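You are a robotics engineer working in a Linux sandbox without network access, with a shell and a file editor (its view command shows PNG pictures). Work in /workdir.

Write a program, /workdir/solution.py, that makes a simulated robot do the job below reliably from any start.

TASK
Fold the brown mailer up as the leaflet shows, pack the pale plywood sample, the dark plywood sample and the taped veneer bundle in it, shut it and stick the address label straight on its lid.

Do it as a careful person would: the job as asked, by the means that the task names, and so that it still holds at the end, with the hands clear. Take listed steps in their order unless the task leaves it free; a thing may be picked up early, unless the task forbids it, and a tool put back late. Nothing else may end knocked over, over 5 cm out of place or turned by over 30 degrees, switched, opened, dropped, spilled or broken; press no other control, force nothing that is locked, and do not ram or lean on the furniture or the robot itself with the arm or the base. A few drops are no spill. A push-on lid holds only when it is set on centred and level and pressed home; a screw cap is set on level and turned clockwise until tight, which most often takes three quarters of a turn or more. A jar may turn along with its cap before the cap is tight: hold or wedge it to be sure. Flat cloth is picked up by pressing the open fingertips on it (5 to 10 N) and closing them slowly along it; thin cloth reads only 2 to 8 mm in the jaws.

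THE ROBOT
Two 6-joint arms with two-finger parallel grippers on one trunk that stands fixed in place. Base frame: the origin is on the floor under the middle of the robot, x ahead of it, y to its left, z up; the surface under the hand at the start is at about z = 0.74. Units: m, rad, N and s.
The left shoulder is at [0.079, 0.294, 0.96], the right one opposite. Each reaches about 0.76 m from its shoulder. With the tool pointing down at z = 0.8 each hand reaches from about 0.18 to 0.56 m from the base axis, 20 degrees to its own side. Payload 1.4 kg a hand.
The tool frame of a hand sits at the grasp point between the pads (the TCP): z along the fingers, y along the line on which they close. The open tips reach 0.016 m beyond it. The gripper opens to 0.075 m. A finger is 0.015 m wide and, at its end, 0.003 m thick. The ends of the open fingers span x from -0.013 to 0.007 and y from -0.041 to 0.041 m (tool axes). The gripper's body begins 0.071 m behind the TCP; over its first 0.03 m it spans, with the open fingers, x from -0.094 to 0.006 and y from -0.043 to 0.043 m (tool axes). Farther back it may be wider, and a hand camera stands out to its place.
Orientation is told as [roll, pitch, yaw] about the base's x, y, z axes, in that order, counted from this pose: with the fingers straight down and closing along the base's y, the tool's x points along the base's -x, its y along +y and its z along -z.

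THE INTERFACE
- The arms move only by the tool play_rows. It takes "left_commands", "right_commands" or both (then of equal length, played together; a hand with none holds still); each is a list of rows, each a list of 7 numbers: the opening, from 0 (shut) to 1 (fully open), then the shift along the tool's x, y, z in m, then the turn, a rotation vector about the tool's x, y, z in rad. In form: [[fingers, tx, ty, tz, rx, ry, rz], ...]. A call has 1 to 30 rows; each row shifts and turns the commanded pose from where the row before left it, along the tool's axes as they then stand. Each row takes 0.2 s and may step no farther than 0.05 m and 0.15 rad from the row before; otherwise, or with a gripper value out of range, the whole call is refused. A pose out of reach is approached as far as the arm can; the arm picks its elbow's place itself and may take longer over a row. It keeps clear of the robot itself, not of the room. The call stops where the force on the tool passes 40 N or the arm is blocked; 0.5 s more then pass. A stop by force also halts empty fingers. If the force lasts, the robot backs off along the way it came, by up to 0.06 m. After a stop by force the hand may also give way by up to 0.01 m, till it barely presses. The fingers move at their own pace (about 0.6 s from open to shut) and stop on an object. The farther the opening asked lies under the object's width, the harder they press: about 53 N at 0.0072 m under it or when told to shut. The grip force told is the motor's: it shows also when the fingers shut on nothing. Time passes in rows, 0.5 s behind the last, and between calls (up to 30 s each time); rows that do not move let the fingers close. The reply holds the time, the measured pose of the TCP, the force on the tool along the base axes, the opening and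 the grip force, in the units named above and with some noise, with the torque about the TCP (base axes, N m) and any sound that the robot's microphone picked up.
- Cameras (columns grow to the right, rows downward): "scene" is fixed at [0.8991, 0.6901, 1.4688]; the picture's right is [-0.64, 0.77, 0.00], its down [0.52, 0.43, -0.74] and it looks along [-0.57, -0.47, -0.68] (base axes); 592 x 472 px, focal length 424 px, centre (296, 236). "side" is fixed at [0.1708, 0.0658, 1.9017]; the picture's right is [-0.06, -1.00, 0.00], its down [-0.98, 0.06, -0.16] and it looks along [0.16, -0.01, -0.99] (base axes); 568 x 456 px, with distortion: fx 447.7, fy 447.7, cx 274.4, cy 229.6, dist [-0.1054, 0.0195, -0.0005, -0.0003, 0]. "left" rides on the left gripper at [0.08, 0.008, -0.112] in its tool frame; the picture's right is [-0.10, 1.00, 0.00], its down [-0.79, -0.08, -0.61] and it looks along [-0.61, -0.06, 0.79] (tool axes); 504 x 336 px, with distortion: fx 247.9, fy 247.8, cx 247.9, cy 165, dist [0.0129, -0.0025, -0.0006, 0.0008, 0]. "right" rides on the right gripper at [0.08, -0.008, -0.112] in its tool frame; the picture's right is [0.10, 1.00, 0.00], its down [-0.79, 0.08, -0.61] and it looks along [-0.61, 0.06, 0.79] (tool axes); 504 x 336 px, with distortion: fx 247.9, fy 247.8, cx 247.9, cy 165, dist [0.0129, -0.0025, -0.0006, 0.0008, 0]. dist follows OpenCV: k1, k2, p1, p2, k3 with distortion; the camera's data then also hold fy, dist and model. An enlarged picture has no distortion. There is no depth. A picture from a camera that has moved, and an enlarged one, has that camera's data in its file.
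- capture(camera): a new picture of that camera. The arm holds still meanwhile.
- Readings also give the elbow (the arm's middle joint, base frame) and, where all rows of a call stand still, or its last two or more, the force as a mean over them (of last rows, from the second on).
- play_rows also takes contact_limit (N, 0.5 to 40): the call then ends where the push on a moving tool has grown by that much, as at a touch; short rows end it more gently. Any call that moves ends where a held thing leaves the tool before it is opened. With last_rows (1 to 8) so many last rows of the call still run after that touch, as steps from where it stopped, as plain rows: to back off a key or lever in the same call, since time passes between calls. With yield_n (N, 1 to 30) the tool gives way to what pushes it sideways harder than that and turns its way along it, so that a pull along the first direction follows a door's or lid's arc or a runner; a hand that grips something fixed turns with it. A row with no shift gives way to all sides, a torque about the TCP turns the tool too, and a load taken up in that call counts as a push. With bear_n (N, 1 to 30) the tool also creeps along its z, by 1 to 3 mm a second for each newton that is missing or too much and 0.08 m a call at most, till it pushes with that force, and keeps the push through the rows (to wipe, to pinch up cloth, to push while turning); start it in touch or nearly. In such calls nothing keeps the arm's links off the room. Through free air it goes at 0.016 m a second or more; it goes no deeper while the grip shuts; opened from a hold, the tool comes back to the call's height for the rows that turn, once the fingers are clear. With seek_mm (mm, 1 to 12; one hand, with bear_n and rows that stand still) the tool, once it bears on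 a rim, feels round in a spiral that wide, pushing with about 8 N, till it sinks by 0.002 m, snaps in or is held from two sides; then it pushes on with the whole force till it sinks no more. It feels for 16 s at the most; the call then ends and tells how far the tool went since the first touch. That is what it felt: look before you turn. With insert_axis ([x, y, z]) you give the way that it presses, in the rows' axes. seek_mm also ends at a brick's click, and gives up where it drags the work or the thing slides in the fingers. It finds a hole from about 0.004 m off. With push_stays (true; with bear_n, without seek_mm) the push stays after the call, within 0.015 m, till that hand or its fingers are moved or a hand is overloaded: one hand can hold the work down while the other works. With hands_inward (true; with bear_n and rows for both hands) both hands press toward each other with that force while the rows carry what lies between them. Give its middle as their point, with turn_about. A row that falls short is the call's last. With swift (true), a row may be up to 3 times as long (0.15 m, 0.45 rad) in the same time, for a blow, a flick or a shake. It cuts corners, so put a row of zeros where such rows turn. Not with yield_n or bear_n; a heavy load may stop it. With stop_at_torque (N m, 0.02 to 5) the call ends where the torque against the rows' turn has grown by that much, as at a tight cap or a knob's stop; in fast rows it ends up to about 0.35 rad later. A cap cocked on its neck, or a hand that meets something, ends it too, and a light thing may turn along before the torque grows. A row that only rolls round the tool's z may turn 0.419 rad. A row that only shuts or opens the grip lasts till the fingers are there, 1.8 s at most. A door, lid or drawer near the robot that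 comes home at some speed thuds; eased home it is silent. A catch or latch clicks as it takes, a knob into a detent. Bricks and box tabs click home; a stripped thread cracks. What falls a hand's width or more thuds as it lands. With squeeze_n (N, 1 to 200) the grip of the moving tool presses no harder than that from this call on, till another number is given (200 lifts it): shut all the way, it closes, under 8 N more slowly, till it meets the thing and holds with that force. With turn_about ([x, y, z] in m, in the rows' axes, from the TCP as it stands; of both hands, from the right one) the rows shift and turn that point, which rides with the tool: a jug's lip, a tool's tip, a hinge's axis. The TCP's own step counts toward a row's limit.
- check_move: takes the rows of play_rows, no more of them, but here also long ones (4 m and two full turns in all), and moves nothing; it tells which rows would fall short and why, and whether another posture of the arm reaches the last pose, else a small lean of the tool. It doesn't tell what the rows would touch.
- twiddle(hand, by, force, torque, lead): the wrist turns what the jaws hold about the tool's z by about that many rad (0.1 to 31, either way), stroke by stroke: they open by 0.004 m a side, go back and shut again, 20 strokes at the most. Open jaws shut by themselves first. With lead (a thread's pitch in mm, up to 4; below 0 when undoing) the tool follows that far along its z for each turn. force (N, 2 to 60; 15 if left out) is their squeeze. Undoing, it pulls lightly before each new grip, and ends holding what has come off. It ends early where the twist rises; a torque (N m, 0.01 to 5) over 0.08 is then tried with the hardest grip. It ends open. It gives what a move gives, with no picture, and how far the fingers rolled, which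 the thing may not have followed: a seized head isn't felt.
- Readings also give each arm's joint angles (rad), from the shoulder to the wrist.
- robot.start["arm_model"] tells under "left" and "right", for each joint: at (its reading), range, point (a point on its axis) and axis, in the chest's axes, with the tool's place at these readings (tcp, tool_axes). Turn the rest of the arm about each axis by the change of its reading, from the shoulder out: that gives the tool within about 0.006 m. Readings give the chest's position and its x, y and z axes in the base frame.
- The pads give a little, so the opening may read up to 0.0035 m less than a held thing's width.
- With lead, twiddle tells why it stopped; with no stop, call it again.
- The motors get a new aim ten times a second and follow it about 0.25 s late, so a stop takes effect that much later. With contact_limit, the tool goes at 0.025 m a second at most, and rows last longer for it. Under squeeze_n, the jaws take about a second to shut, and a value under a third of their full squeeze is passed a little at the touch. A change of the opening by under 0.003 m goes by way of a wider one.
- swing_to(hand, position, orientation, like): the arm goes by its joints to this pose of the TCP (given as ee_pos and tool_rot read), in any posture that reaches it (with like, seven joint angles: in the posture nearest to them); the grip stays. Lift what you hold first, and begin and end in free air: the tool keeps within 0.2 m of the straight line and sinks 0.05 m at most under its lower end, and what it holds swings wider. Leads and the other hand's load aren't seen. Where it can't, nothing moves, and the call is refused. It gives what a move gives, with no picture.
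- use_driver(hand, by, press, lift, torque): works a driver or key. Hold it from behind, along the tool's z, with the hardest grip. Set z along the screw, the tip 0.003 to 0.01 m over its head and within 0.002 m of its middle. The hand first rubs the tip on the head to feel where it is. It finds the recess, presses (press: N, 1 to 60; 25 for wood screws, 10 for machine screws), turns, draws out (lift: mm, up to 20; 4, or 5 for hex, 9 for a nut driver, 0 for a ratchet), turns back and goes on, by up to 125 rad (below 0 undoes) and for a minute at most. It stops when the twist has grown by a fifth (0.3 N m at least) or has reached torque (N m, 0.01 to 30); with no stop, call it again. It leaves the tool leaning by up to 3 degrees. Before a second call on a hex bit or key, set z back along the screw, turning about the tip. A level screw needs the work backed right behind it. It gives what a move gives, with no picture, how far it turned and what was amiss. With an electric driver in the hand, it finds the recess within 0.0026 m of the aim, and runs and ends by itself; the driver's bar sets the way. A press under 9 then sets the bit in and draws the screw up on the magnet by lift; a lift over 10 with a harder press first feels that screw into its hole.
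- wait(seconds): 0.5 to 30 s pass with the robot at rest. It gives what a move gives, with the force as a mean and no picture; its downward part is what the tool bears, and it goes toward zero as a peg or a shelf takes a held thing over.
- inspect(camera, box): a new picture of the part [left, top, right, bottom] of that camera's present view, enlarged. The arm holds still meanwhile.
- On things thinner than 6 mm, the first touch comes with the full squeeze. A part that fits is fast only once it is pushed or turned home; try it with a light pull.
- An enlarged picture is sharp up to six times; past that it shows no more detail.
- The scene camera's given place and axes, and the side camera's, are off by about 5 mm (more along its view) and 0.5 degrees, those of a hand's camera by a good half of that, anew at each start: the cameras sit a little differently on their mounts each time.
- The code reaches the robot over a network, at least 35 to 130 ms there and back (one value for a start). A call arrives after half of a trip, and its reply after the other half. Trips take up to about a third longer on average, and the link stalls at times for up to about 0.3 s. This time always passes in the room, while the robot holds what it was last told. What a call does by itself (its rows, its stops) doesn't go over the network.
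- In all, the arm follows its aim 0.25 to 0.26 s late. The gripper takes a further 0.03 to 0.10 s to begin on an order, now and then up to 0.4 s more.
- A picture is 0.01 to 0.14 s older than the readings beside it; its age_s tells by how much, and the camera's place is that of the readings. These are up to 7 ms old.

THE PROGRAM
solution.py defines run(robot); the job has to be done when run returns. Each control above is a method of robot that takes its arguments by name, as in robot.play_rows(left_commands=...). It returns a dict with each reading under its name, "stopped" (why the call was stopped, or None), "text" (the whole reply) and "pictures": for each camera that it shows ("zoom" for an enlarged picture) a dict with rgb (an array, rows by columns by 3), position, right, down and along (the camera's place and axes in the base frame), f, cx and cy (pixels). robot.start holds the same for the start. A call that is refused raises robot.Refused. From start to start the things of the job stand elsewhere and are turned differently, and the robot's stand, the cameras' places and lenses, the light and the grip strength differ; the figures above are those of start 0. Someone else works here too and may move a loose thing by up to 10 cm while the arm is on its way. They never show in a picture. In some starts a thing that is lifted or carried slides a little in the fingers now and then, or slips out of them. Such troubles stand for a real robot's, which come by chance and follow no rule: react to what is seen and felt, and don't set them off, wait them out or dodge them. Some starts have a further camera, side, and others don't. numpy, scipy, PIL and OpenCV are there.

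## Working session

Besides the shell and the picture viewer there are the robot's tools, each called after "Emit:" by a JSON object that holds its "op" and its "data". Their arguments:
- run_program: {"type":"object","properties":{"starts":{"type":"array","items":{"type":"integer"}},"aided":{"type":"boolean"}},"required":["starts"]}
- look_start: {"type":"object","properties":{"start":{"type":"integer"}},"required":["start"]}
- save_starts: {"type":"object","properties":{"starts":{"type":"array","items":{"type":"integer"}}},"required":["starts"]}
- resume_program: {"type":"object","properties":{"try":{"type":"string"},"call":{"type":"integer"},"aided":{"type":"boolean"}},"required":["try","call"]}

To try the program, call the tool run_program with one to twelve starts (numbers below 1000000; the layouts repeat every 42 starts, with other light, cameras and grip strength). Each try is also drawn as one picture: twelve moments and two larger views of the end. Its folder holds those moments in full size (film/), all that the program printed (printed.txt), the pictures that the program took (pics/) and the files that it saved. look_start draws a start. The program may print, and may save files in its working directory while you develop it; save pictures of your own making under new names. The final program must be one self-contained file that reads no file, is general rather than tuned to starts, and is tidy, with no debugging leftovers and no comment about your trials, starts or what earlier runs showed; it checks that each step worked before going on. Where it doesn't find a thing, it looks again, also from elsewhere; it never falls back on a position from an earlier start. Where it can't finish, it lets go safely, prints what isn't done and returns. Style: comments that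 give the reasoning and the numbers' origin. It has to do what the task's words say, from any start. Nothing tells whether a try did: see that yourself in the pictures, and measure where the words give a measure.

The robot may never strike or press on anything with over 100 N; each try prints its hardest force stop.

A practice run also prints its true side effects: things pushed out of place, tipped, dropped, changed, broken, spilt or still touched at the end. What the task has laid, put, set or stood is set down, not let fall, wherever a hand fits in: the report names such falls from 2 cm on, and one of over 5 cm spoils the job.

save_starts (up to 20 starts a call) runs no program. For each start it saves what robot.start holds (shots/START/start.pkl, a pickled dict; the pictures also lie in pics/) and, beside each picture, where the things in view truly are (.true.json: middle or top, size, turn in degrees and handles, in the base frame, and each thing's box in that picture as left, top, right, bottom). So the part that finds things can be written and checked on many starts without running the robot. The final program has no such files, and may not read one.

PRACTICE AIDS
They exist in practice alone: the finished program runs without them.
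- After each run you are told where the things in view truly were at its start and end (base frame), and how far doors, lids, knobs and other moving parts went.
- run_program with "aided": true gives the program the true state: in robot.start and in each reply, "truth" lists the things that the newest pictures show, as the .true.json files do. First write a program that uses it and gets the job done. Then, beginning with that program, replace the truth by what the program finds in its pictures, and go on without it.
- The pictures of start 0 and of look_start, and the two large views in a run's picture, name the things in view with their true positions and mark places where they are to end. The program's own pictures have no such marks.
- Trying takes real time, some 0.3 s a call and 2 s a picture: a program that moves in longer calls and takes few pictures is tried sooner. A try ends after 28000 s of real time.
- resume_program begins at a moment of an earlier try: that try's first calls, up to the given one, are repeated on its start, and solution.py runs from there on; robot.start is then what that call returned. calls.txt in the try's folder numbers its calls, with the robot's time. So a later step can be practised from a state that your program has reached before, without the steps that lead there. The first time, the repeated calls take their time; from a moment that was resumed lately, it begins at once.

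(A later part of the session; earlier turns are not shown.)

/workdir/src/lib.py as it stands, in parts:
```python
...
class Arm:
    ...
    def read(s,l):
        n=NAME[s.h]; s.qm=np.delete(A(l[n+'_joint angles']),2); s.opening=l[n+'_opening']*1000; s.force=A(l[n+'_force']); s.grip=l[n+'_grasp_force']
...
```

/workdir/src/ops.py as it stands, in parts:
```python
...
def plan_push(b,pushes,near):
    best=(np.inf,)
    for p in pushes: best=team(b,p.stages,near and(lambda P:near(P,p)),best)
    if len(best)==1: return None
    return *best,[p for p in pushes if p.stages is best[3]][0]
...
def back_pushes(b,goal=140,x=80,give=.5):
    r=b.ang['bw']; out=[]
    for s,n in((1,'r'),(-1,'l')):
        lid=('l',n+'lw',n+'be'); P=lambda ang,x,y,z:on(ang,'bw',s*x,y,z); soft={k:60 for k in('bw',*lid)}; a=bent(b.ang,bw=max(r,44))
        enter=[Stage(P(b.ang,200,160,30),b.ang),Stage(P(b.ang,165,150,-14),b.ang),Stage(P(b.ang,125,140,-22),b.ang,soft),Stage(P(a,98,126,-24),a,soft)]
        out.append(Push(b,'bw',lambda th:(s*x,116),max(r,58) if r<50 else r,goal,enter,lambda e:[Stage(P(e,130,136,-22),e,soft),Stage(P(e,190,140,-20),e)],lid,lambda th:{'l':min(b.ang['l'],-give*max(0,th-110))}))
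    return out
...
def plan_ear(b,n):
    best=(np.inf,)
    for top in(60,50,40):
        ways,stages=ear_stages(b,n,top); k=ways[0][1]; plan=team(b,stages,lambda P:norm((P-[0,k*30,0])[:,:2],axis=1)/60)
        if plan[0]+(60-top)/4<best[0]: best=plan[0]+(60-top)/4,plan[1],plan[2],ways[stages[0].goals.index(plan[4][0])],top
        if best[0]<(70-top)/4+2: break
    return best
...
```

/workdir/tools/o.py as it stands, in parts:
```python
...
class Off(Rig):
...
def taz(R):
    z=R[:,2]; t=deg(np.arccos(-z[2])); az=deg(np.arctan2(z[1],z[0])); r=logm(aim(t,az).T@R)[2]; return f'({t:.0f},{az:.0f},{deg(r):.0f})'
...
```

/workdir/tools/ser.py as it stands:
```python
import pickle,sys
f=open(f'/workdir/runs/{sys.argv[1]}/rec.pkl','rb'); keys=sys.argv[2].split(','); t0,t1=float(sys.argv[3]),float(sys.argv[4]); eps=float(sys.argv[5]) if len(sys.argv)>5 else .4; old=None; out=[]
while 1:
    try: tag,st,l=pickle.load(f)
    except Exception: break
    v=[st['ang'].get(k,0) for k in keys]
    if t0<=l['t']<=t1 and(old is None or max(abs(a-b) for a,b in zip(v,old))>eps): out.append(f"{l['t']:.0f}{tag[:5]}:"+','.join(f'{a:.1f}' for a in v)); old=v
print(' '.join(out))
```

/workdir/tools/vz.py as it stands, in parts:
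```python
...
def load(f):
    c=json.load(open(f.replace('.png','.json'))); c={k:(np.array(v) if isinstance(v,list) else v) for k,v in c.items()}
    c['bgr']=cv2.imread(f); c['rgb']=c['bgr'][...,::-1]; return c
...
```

View /workdir/view/s.png

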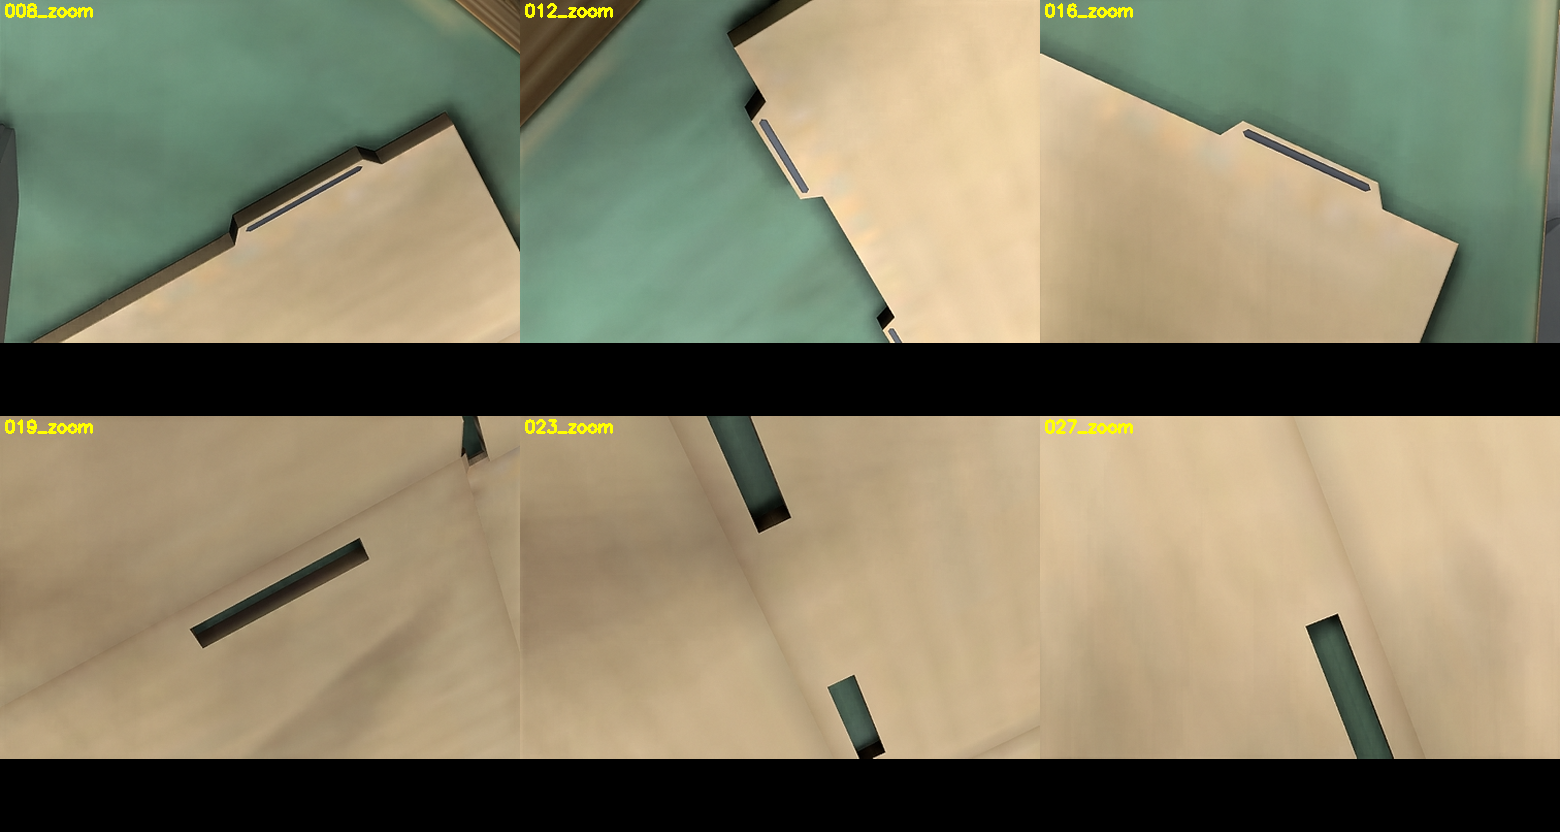

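```bash
cd /workdir; for s in 33 41; do python3 tools/ser.py 052_start$s row,rwt,riw,bw,fw,rbe,rfe $([ $s = 33 ] && echo "755 830" || echo "778 830") 1.5; echo; done; python3 tools/ser.py 052_start117 low,lwt,liw,bw,fw,lbe,lfe 630 690 1.5; grep -n "^ROLL" runs/052_start33/solution.py; echo; for s in 33 75 117 159 41; do grep -E "^(roll[5-9]|dwelt)" runs/053_start$s/log.txt | head -9 | cut -c1-150; echo; done
```

```text
757lift:0.4,0.9,0.3,81.1,71.4,86.4,99.3 762lower:13.9,7.8,7.0,79.8,87.1,86.4,99.3 765roll1:32.2,9.2,8.2,79.8,87.0,86.4,99.3 767roll2:58.0,8.1,7.3,79.8,87.0,86.4,99.3 768roll3:79.1,7.0,6.3,79.8,87.0,87.0,99.3 770roll4:90.4,7.8,6.7,79.8,87.0,90.2,99.3 771roll5:90.7,18.0,13.6,79.8,86.9,91.9,99.3 772roll6:90.7,50.9,12.8,79.8,86.9,93.3,99.4 775roll7:89.5,74.8,30.0,79.8,86.9,95.0,99.4 776roll8:87.8,72.3,64.4,81.6,86.9,89.1,93.5 777roll9:88.6,70.9,83.7,81.7,86.9,89.3,91.3 778roll1:89.1,70.7,97.8,82.0,86.9,89.4,89.5 779roll1:89.4,67.9,104.2,82.4,86.9,89.5,89.5 781:90.0,69.2,110.8,82.9,86.9,89.7,89.6 796:89.8,67.2,109.1,83.1,86.9,89.5,89.6 800up:51.6,39.4,66.3,83.1,86.9,86.6,89.5 802:51.3,39.4,66.4,83.1,83.1,86.6,89.5 823handl:51.2,39.4,66.2,82.6,86.8,86.6,89.5 828bw80r:51.2,39.4,66.2,89.2,87.0,86.6,89.5 829bw88r:50.9,39.4,66.2,92.2,87.1,86.6,89.5

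778:0.2,0.5,0.1,81.2,71.0,92.1,93.4 783lower:16.3,8.7,7.9,81.2,87.5,92.0,93.4 785roll1:35.4,8.2,7.2,81.2,87.5,92.0,93.4 787roll2:61.9,7.3,6.4,81.2,87.4,92.0,93.4 789roll3:81.4,6.8,6.1,81.2,87.4,92.0,93.4 790roll4:90.5,10.0,8.6,81.2,87.4,92.0,93.4 791roll5:90.6,23.1,13.3,81.2,87.4,92.0,97.1 793roll6:90.5,53.8,12.7,81.2,87.4,93.7,95.2 795roll7:90.3,69.7,36.5,81.2,87.4,96.8,93.5 797roll8:89.1,65.2,75.7,80.7,87.4,91.1,93.5 798roll9:88.7,63.8,91.0,80.9,87.4,89.3,91.7 799roll1:89.1,63.2,103.2,81.2,87.4,89.4,89.8 800roll1:89.3,62.4,105.0,81.5,87.4,89.4,89.8 801roll1:89.5,62.8,107.7,81.9,87.4,89.4,89.5 803:90.2,64.3,115.5,82.7,87.4,89.8,89.8 808:89.5,61.4,108.8,82.8,87.4,89.5,89.5 811up:52.1,36.6,68.3,82.8,87.4,89.0,89.5

630roll0:13.5,7.5,6.7,76.7,87.8,94.6,91.8 632roll1:33.9,8.7,7.7,76.7,87.9,94.6,91.8 634roll2:61.8,7.9,7.0,76.7,87.8,94.6,91.8 636roll3:81.6,7.2,6.5,76.7,87.8,94.6,91.8 637roll4:90.4,10.3,9.1,76.7,87.8,94.6,91.8 638roll5:90.6,21.1,13.8,76.7,87.7,94.6,93.9 640roll6:90.5,55.4,12.7,76.7,87.8,96.4,95.8 642roll7:89.5,53.0,63.9,77.2,87.8,94.0,91.9 645roll8:88.0,50.4,83.4,77.5,87.8,89.0,91.9 646roll9:88.9,44.4,102.7,77.8,87.8,89.2,91.9 647roll9:89.1,41.9,107.4,78.4,87.8,89.3,91.9 649roll1:89.5,44.6,113.7,79.3,87.7,89.4,91.6 650roll1:89.6,47.2,115.3,79.7,87.7,89.5,91.0 653roll1:90.3,48.5,121.4,81.3,87.7,89.8,90.1 656roll1:90.4,52.9,122.2,81.8,87.8,89.9,90.1 657roll1:90.4,54.5,121.6,81.9,87.8,89.9,90.1 660:90.4,57.8,121.7,82.1,87.8,90.0,89.9 665:90.2,52.7,116.7,82.3,87.9,89.8,89.7 668up:57.5,32.2,73.7,82.3,87.4,88.3,89.8 676:56.6,32.2,74.0,80.6,87.5,88.3,89.8 678:56.6,31.9,71.7,80.6,87.5,88.3,89.8 683:51.7,31.9,71.7,80.6,87.5,88.3,89.8
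700:ROLL=((15,4,4,0,1.2),(35,6,6,0,1.5),(60,7,6,0,1.7),(80,7,6,0,2),(90,8,7,1,2.5),(90,25,12,1,3),(90,42,22,1,3.5),(90,60,40,1,4),(90,75,58,1,4),(90,84,72,1,3),(90,88,82,1,2))

roll5 654.5 R[76 -11 105] d[1 1 1] F[2 0 4] o52 box[-2 -1 1]1/0 riw=13 rwt=24
roll6 655.7 R[72 -11 86] d[-1 1 1] F[2 -1 6] o48 rbe=94 rwt=49
roll7 656.9 R[81 -11 72] d[-1 1 -2] F[0 0 5] o30 rbe=97 rwt=73
roll8 658.1 R[84 -12 68] d[-3 0 1] F[2 -2 10] o22 riw=44 rwt=64
dwelt 666.7 L[-32 -64 40] d[0 -1 -1] F[-1 0 17] o2 R[84 -12 68] d[-3 0 1] F[2 -2 10] o22 rwt=68
roll9 669.4 R[91 -9 60] d[0 0 0] F[0 0 2] o21 box[-4 3 2]1/0 rbe=93 riw=50
roll9 673.5 R[89 -4 62] d[0 1 1] F[1 0 0] o21 box[-6 7 2]2/0 
roll9 676.1 R[80 -4 64] d[-6 7 3] F[0 1 7] o21 box[-7 6 1]2/0 

roll5 661.8 R[74 -10 106] d[-1 2 1] F[2 -1 2] o52 box[-2 -2 1]1/0 riw=13 rwt=25
roll6 663.4 R[72 -11 84] d[-1 1 -2] F[0 -1 3] o48 rbe=93 rwt=53
roll7 664.7 R[84 -11 71] d[1 2 -3] F[0 0 4] o28 row=87 rwt=80
roll8 665.8 R[85 -11 70] d[-3 1 3] F[2 -1 10] o20 rbe=99 riw=17 row=90
dwelt 674.4 L[-32 -65 38] d[0 -2 -2] F[0 0 15] o2 R[85 -11 70] d[-3 1 3] F[2 -1 10] o20 riw=14 rwt=82
roll9 675.6 R[84 -12 68] d[-2 0 5] F[4 -2 15] o19 rfe=102 riw=17
roll5 781.7 L[-75 -11 107] d[1 1 3] F[-2 -1 4] o52 box[4 -3 1]0/0 liw=13 lwt=23
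roll6 782.9 L[-72 -12 84] d[1 0 -1] F[-1 -2 3] o48 lfe=97 lwt=51
roll7 784.0 L[-84 -12 71] d[0 0 -2] F[0 1 3] o28 lbe=93 lfe=94 liw=19 low=86 lwt=74

roll5 654.9 L[-76 -11 109] d[0 1 5] F[-5 -3 7] o52 box[1 -2 1]0/0 lfe=95 liw=14 lwt=23
roll6 656.0 L[-73 -11 103] d[0 1 18] F[-11 -6 15] o47 box[2 -2 1]0/0 lfe=116 lwt=27
roll7 657.2 L[-77 -10 87] d[2 2 13] F[-6 -3 14] o33 lwt=43
roll7 658.0 L[-76 -10 87] d[2 2 13] F[-4 -2 15] o33 lfe=111
roll7 658.8 L[-76 -10 87] d[2 2 13] F[-5 -3 17] o33 box[2 -2 1]-1/0 
roll8 660.0 L[-80 -10 79] d[3 2 13] F[-4 -4 22] o24 lbe=95 lfe=109 lwt=56
roll8 660.7 L[-81 -10 79] d[3 2 12] F[-4 -4 22] o24 
roll8 661.5 L[-80 -10 79] d[3 2 12] F[-5 -3 22] o24 liw=11
dwelt 670.1 L[-80 -10 79] d[3 2 12] F[-5 -3 22] o24 R[36 -64 37] d[4 0 -4] F[2 0 17] o2 box[2 -1 1]-1/0 

roll5 577.7 R[76 -12 105] d[0 0 0] F[1 0 2] o52 box[-3 -1 1]1/0 riw=14 rwt=24
roll6 578.9 R[72 -11 87] d[-1 1 2] F[0 -2 4] o48 rbe=94 rfe=94 rwt=47
roll7 580.3 R[80 -11 72] d[-1 1 -2] F[0 2 4] o31 rbe=96 rfe=91 row=88 rwt=74
roll8 583.4 R[92 -9 60] d[0 0 0] F[0 1 2] o21 box[-4 1 2]1/0 rbe=92 riw=51 rwt=64
roll8 587.7 R[93 -7 62] d[-1 0 1] F[0 1 1] o21 box[-5 3 2]2/0 
roll8 592.0 R[92 -4 63] d[0 0 0] F[1 0 1] o21 box[-5 6 2]2/0 riw=48
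roll8 594.7 R[85 -5 68] d[-1 7 2] F[0 2 7] o21 box[-6 6 1]2/0 rbe=89 row=86 rwt=66
dwelt 595.8 L[-36 -58 38] d[-2 4 -1] F[1 0 9] o3 R[85 -5 68] d[-1 7 2] F[0 2 7] o21 
roll9 597.0 R[81 -6 61] d[-6 5 -1] F[0 1 9] o21 rbe=94 riw=64 row=90
```

```bash
cd /workdir; for s in 33 75 117 159 41; do echo == $s; grep -E "^(ANG|RETRY|FAIL|plan)" runs/053_start$s/log.txt | cut -c1-150 | tail -9; done; python3 tools/ser.py 053_start75 bw,fw,rbe,row 0 700 1.5;  python3 tools/ser.py 053_start117 bw,fw,lbe,low 560 670 1
```

```text
== 33
ANG 574.4 {'fw': 80, 'lfe': 88, 'rfe': 87, 'bw': 74, 'lbe': 92, 'rbe': 89, 'l': -6}
ANG 589.9 {'fw': 79, 'lfe': 88, 'rfe': 87, 'bw': 74, 'lbe': 92, 'rbe': 89, 'l': -6}
plan bw 4.4 right 80 hold [-32.  -63.5  39.9] [ 0.   0.1 -1. ] 0
ANG 626.3 {'fw': 80, 'lfe': 88, 'rfe': 87, 'bw': 84, 'lbe': 92, 'rbe': 89, 'l': -6}
plan roll r 2.1 right [ 88. -12.  85.] [ 0.   0.3 -0.9] [ 0.  -0.9 -0.3] hold (-32, -40, -1)
RETRY no way left [ 2.4 -0.9] 86 0
ANG 714.6 {'fw': 83, 'lfe': 88, 'rfe': 87, 'row': 89, 'bw': 83, 'lbe': 92, 'rwt': 38, 'riw': 67, 'rbe': 89, 'l': -6}
FAIL gave up
ANG 714.6 {'fw': 83, 'lfe': 88, 'rfe': 87, 'row': 89, 'bw': 83, 'lbe': 92, 'rwt': 38, 'riw': 67, 'rbe': 89, 'l': -6}
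== 75
ANG 704.7 {'lfe': 94, 'fw': 87, 'rfe': 89, 'lbe': 94, 'row': 89, 'bw': 85, 'rwt': 57, 'riw': 34, 'rbe': 89}
ANG 719.7 {'lfe': 94, 'fw': 86, 'rfe': 89, 'lbe': 94, 'row': 52, 'bw': 80, 'rwt': 57, 'riw': 34, 'rbe': 89}
plan bw 2.7 left -80 hold [ 32.  -63.5  39.9] [ 0.   0.1 -1. ] 0
ANG 754.8 {'lfe': 94, 'fw': 86, 'rfe': 89, 'lbe': 94, 'row': 52, 'bw': 87, 'rwt': 57, 'riw': 34, 'rbe': 89}
plan roll l 5.7 left [-88. -12.  85.] [ 0.   0.3 -0.9] [ 0.  -0.9 -0.3] hold (32, 30, 1)
RETRY no way right [1.8 0.3] 48 0
ANG 841.5 {'lfe': 89, 'fw': 86, 'low': 52, 'lwt': 50, 'liw': 50, 'rfe': 89, 'lbe': 88, 'row': 51, 'bw': 85, 'rwt': 57, 'riw': 34, 'rbe': 89}
FAIL gave up
ANG 841.5 {'lfe': 89, 'fw': 86, 'low': 52, 'lwt': 50, 'liw': 50, 'rfe': 89, 'lbe': 88, 'row': 51, 'bw': 85, 'rwt': 57, 'riw': 34, 'rbe': 89}
== 117
ANG 578.1 {'fw': 87, 'lfe': 91, 'rfe': 91, 'rbe': 95, 'lbe': 93, 'bw': 75}
ANG 592.8 {'fw': 87, 'lfe': 91, 'rfe': 91, 'rbe': 95, 'lbe': 93, 'bw': 76}
plan bw 3.2 left -80 hold [ 32.  -63.5  39.9] [ 0.   0.1 -1. ] 0
ANG 627.4 {'fw': 88, 'lfe': 91, 'rfe': 91, 'rbe': 95, 'lbe': 93, 'bw': 87}
plan roll l 2.1 left [-88. -12.  85.] [ 0.   0.3 -0.9] [ 0.  -0.9 -0.3] hold (32, 40, 1)
RETRY short
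ANG 711.5 {'fw': 88, 'lfe': 90, 'rfe': 90, 'low': 52, 'rbe': 95, 'lwt': 52, 'liw': 13, 'lbe': 93, 'bw': 84}
FAIL gave up
ANG 711.5 {'fw': 88, 'lfe': 90, 'rfe': 90, 'low': 52, 'rbe': 95, 'lwt': 52, 'liw': 13, 'lbe': 93, 'bw': 84}
== 159
ANG 502.3 {'lfe': 91, 'rbe': 90, 'rfe': 91, 'fw': 85, 'lbe': 93, 'bw': 74, 'l': -6}
ANG 516.0 {'lfe': 91, 'rbe': 90, 'rfe': 91, 'fw': 84, 'lbe': 92, 'bw': 74, 'l': -6}
plan bw 4.5 right 80 hold [-32.  -63.5  39.9] [ 0.   0.1 -1. ] 0
ANG 549.9 {'lfe': 91, 'rbe': 90, 'rfe': 91, 'fw': 85, 'lbe': 92, 'bw': 85, 'l': -6}
plan roll r 2.1 right [ 88. -12.  85.] [ 0.   0.3 -0.9] [ 0.  -0.9 -0.3] hold (-32, -40, -1)
RETRY no way left [ 2.4 -0.8] 86 0
ANG 627.5 {'lfe': 90, 'riw': 68, 'rwt': 36, 'row': 89, 'rbe': 89, 'rfe': 89, 'fw': 82, 'lbe': 92, 'bw': 83, 'l': -6}
FAIL gave up
ANG 627.5 {'lfe': 90, 'riw': 68, 'rwt': 36, 'row': 89, 'rbe': 89, 'rfe': 89, 'fw': 82, 'lbe': 92, 'bw': 83, 'l': -6}
== 41
ANG 115.7 {'bw': 28}
plan bw 19.5 right 80 hold [ 66.  -44.    4.5] [ 0.   0.7 -0.7] 0
ANG 165.7 {'bw': 25}
plan bw 24.1 right 80 hold [ 66.  -44.    4.5] [ 0.   0.7 -0.7] 0
ANG 216.4 {'bw': 26}
plan bw 19.8 left -80 hold [-66.  -44.    4.5] [-0.4  0.6 -0.7] 0
RETRY short
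FAIL short
ANG 271.4 {'lbe': -7, 'bw': 84}
2:-0.0,0.0,0.0,0.0 61shut:0.1,0.1,1.8,-0.0 78tilt:4.7,0.1,0.2,-0.0 81tilt:18.9,0.1,-0.1,-0.0 82tilt:33.3,0.1,-0.7,-0.0 84tilt:46.5,0.1,-1.2,-0.0 86tilt:60.7,0.1,-1.9,-0.1 108back:31.3,0.1,-0.7,-0.0 110open:26.7,0.1,0.8,0.0 137in:30.7,0.1,0.8,0.0 139in:58.4,0.2,0.8,0.1 140bw58r:69.8,0.2,0.8,0.1 141bw68r:82.6,0.2,0.8,0.1 142bw81r:98.7,0.2,0.8,0.1 142bw97r:115.5,0.2,0.8,0.1 144bw114:133.6,0.2,0.0,0.0 145bw131:136.7,0.2,-3.8,0.0 146bw134:138.3,0.2,-6.7,0.0 146bw136:141.0,0.2,-12.2,0.0 147bw140:143.6,0.2,-18.6,0.0 148bw142:145.3,0.2,-22.5,0.0 172out:86.2,0.2,-10.1,0.0 197tilt:85.6,10.0,-10.1,0.0 199tilt:85.6,0.2,-10.1,0.0 218tilt:84.2,9.4,-10.1,0.3 220tilt:84.2,0.1,-10.1,0.3 241tilt:83.6,1.9,-10.1,0.1 244:83.5,-0.1,-10.1,0.1 260tilt:82.3,10.2,-10.1,0.4 262tilt:82.3,20.2,-10.1,0.4 264tilt:82.2,28.6,-10.1,0.5 266tilt:77.8,7.7,-10.1,0.5 284tilt:77.6,17.0,-10.0,0.4 286tilt:77.6,26.7,-10.0,0.4 288tilt:77.6,35.4,-10.0,0.4 290tilt:77.6,44.6,-10.0,0.4 291tilt:71.2,53.1,-10.0,0.4 294:71.2,21.5,-10.0,0.4 295off:71.2,19.9,-10.0,0.4 324in:71.2,32.3,-10.0,0.4 325fw32r:71.2,45.6,-10.0,0.4 326fw48r:71.2,50.5,-10.0,0.4 327fw51r:71.5,63.3,-10.0,0.2 328fw68r:71.6,69.1,-10.0,0.1 329fw75r:72.1,76.4,-10.0,0.0 330fw86r:72.5,85.3,-10.0,0.0 331fw97r:72.5,97.8,-10.0,0.0 332fw109:72.5,108.4,-10.0,0.0 333fw119:72.5,122.5,-10.0,0.0 334fw131:72.5,135.3,-10.0,0.0 335fw142:72.5,140.3,-10.0,0.0 336fw146:72.5,142.2,-10.0,0.0 354out:72.5,85.5,-10.0,0.0 376carry:73.1,83.7,-10.0,0.0 395handl:73.5,86.6,-10.0,0.0 398in:73.6,86.8,-2.5,0.0 399rbe-1:74.6,86.9,15.4,0.0 400rbe14:77.5,88.0,35.4,0.0 401rbe35:77.5,86.7,62.8,0.0 403rbe60:77.5,86.7,87.6,0.0 404rbe86:76.3,86.7,111.4,0.0 405rbe11:76.0,86.7,134.9,0.0 406rbe13:75.2,86.7,152.0,0.0 421out:75.1,86.7,91.1,0.0 504lbe78:76.9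,87.1,91.0,0.0 524:75.4,85.1,91.0,0.0 547handl:75.4,86.8,91.0,0.0 576:75.4,82.8,90.9,0.0 612handl:75.3,86.9,90.9,0.0 618bw75r:85.0,87.0,90.9,0.0 619bw87r:92.2,90.1,90.9,0.5 623out:86.9,87.1,90.9,0.6 648lift:80.9,71.9,90.9,0.5 653lower:79.7,87.6,90.9,15.0 656roll1:79.7,87.6,90.9,34.2 658roll2:79.7,87.5,90.9,60.6 659roll3:79.7,87.5,90.9,80.3 660roll4:79.7,87.5,90.9,90.5 663roll6:79.7,87.5,93.3,90.5 665roll7:79.7,87.5,92.0,86.7 666roll8:79.7,87.4,99.1,90.5 686roll1:79.7,88.2,97.3,90.9 689roll1:79.7,88.3,95.4,90.7 691:79.7,87.8,90.5,90.3 694:86.6,87.7,89.7,90.2
568out:75.3,87.5,92.9,0.2 604:75.5,86.4,92.9,0.1 608in:75.5,87.5,92.8,0.1 611bw76r:87.7,87.5,92.8,0.1 612bw88r:92.2,89.7,92.8,0.2 616out:87.2,87.6,92.8,0.2 641lift:81.0,71.6,92.8,0.3 646lower:79.6,87.8,92.8,14.6 649roll1:79.5,88.3,92.8,35.1 651roll2:79.5,87.8,92.8,61.6 652roll3:79.5,87.8,92.8,81.2 654roll4:79.5,87.7,92.8,90.4 656roll6:79.5,87.5,94.7,91.1
```

```bash
cd /workdir; export OMP_NUM_THREADS=1; cat > /tmp/a.py <<'E'
exec(open('/workdir/tools/o.py').read())
for fw,near in((0,near_hinge),(84,near_hinge),(84,None)):
  print('fw',fw,near and 'base')
  for x in(460,400,340):
    o=''
    for yaw in(-90,-110,-130,-150,-180):
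        b=Off((x,0,yaw),fw=fw,bw=28); p=plan_push(b,back_pushes(b,146),near); o+=f'{yaw}: '+(f'{p[0]:.0f}{NAME[p[1]][0]}{p[2].p[:2].round()}{taz(p[2].R)}' if p else '-')+'  '
    print(x,o,flush=True)
E
time python3 /tmp/a.py
```

```text
fw 0 base
460 -90: 21l[-66. -44.](48,120,-90)  -110: 13r[ 66. -44.](48,60,90)  -130: 12r[ 66. -44.](36,90,-90)  -150: 12r[ 66. -44.](36,90,-90)  -180: -  
400 -90: 20l[-66. -44.](36,90,-90)  -110: 13r[ 44. -44.](36,90,90)  -130: 12r[ 66. -44.](36,90,-90)  -150: 14r[ 66. -44.](36,90,-90)  -180: -  
340 -90: -  -110: 19r[-44. -44.](36,90,-90)  -130: 16r[-22. -44.](36,90,-90)  -150: 18r[  0. -44.](36,90,-90)  -180: -  
fw 84 base
460 -90: -  -110: -  -130: -  -150: -  -180: -  
400 -90: -  -110: -  -130: -  -150: -  -180: -  
340 -90: -  -110: -  -130: -  -150: -  -180: -  
fw 84 None
460 -90: -  -110: -  -130: -  -150: -  -180: -  
400 -90: -  -110: -  -130: -  -150: -  -180: -  
340 -90: -  -110: -  -130: -  -150: -  -180: -  
real	0m34.218s
user	0m31.475s
sys	0m2.614s
```

```bash
cd /workdir; export OMP_NUM_THREADS=1; cat > /tmp/a.py <<'E'
exec(open('/workdir/tools/o.py').read())
import json,glob
for s in range(int(sys.argv[1]),42,2):
    th={t['name']:t for f in glob.glob(f'shots/{s}/pics/*.true.json') for t in json.load(open(f))['things']}
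    m=th['brown mailer']; b=Off((m['centre'][0]*1000,m['centre'][1]*1000,m['yaw'])); o=f"{s} ({b.c[0]:.0f},{b.c[1]:.0f},{b.yaw:.0f})"
    for n in('bw','fw'):
        p=plan_ear(b,n); o+=f' {n}:'+(f'{p[0]:.0f}{NAME[p[1]][0]}{p[4]}' if len(p)>1 else '-')
    print(o,flush=True)
E
(python3 /tmp/a.py 0 > /tmp/o0 &  python3 /tmp/a.py 1 > /tmp/o1; wait); sort -n /tmp/o0 /tmp/o1 | paste - - -
```

```text
0 (357,-1,-69) bw:1r60 fw:-	1 (419,118,160) bw:- fw:9l40	2 (379,147,-125) bw:2r60 fw:7l50
3 (421,58,-110) bw:1r60 fw:1r60	4 (322,89,-105) bw:3l60 fw:7l50	5 (513,90,146) bw:7l50 fw:2l60
6 (470,152,-179) bw:12l60 fw:3l60	7 (424,28,-119) bw:1r60 fw:1r60	8 (394,18,-116) bw:1r60 fw:3r60
9 (363,85,-106) bw:1r60 fw:3r60	10 (422,69,-116) bw:1r60 fw:1r60	11 (336,-10,-92) bw:3r60 fw:2r60
12 (464,131,142) bw:6l60 fw:2l60	13 (280,-18,-83) bw:4r50 fw:-	14 (287,-62,-71) bw:2r60 fw:7r50
15 (394,10,7) bw:7l50 fw:-	16 (417,142,-86) bw:2r60 fw:6r40	17 (489,141,-143) bw:1r60 fw:1r60
18 (462,66,-137) bw:1r60 fw:1r60	19 (394,101,-97) bw:1r60 fw:1r60	20 (269,174,-113) bw:- fw:-
21 (424,69,-72) bw:4l60 fw:4l60	22 (444,91,-112) bw:1r60 fw:1r60	23 (284,49,-114) bw:4l60 fw:6l50
24 (424,-46,-108) bw:2r60 fw:1r60	25 (266,229,-39) bw:- fw:-	26 (309,-35,-75) bw:3r60 fw:5r50
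27 (468,27,-175) bw:2r60 fw:4r60	28 (438,194,-93) bw:2l60 fw:4r50	29 (262,95,-110) bw:7l60 fw:-
30 (461,12,-22) bw:2l60 fw:-	31 (429,-107,30) bw:12r60 fw:3r60	32 (336,119,-87) bw:1r60 fw:2r60
33 (448,-4,-111) bw:1r60 fw:1r60	34 (357,-35,-83) bw:2r60 fw:2l60	35 (456,-53,-78) bw:6l60 fw:4l60
36 (371,99,-104) bw:1r60 fw:1r60	37 (433,22,-87) bw:1r60 fw:6r40	38 (398,-119,-22) bw:6r50 fw:11r40
39 (461,-16,-127) bw:1r60 fw:1r60	40 (327,81,-78) bw:1r60 fw:4r50	41 (462,-21,-88) bw:1r60 fw:7l40
```

```bash
cd /workdir; export OMP_NUM_THREADS=1; cat > /tmp/a.py <<'E'
exec(open('/workdir/tools/o.py').read())
bw=int(sys.argv[1]); print('bw',bw)
for x in(460,400,340):
    o=''
    for yaw in(-90,-110,-130,-150,-180):
        for y in(0,):
            b=Off((x,y,yaw),bw=bw); p=plan_ear(b,'fw'); o+=f'{yaw}: '+(f'{p[0]:.0f}{NAME[p[1]][0]}{p[4]}' if len(p)>1 else '-')+'  '
    print(x,o,flush=True)
E
(python3 /tmp/a.py 28 > /tmp/o0 &  python3 /tmp/a.py 84 > /tmp/o1; wait); cat /tmp/o0 /tmp/o1
```

```text
bw 28
460 -90: 7r40  -110: 1r60  -130: 1r60  -150: 4r60  -180: 6l50  
400 -90: 4r50  -110: 1r60  -130: -  -150: -  -180: -  
340 -90: 2r60  -110: 9l40  -130: -  -150: -  -180: -  
bw 84
460 -90: 7r40  -110: 4r50  -130: 3r60  -150: 12r40  -180: 10r50  
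400 -90: 7r50  -110: 4r50  -130: -  -150: -  -180: -  
340 -90: 4r60  -110: 13l40  -130: -  -150: -  -180: -  
```

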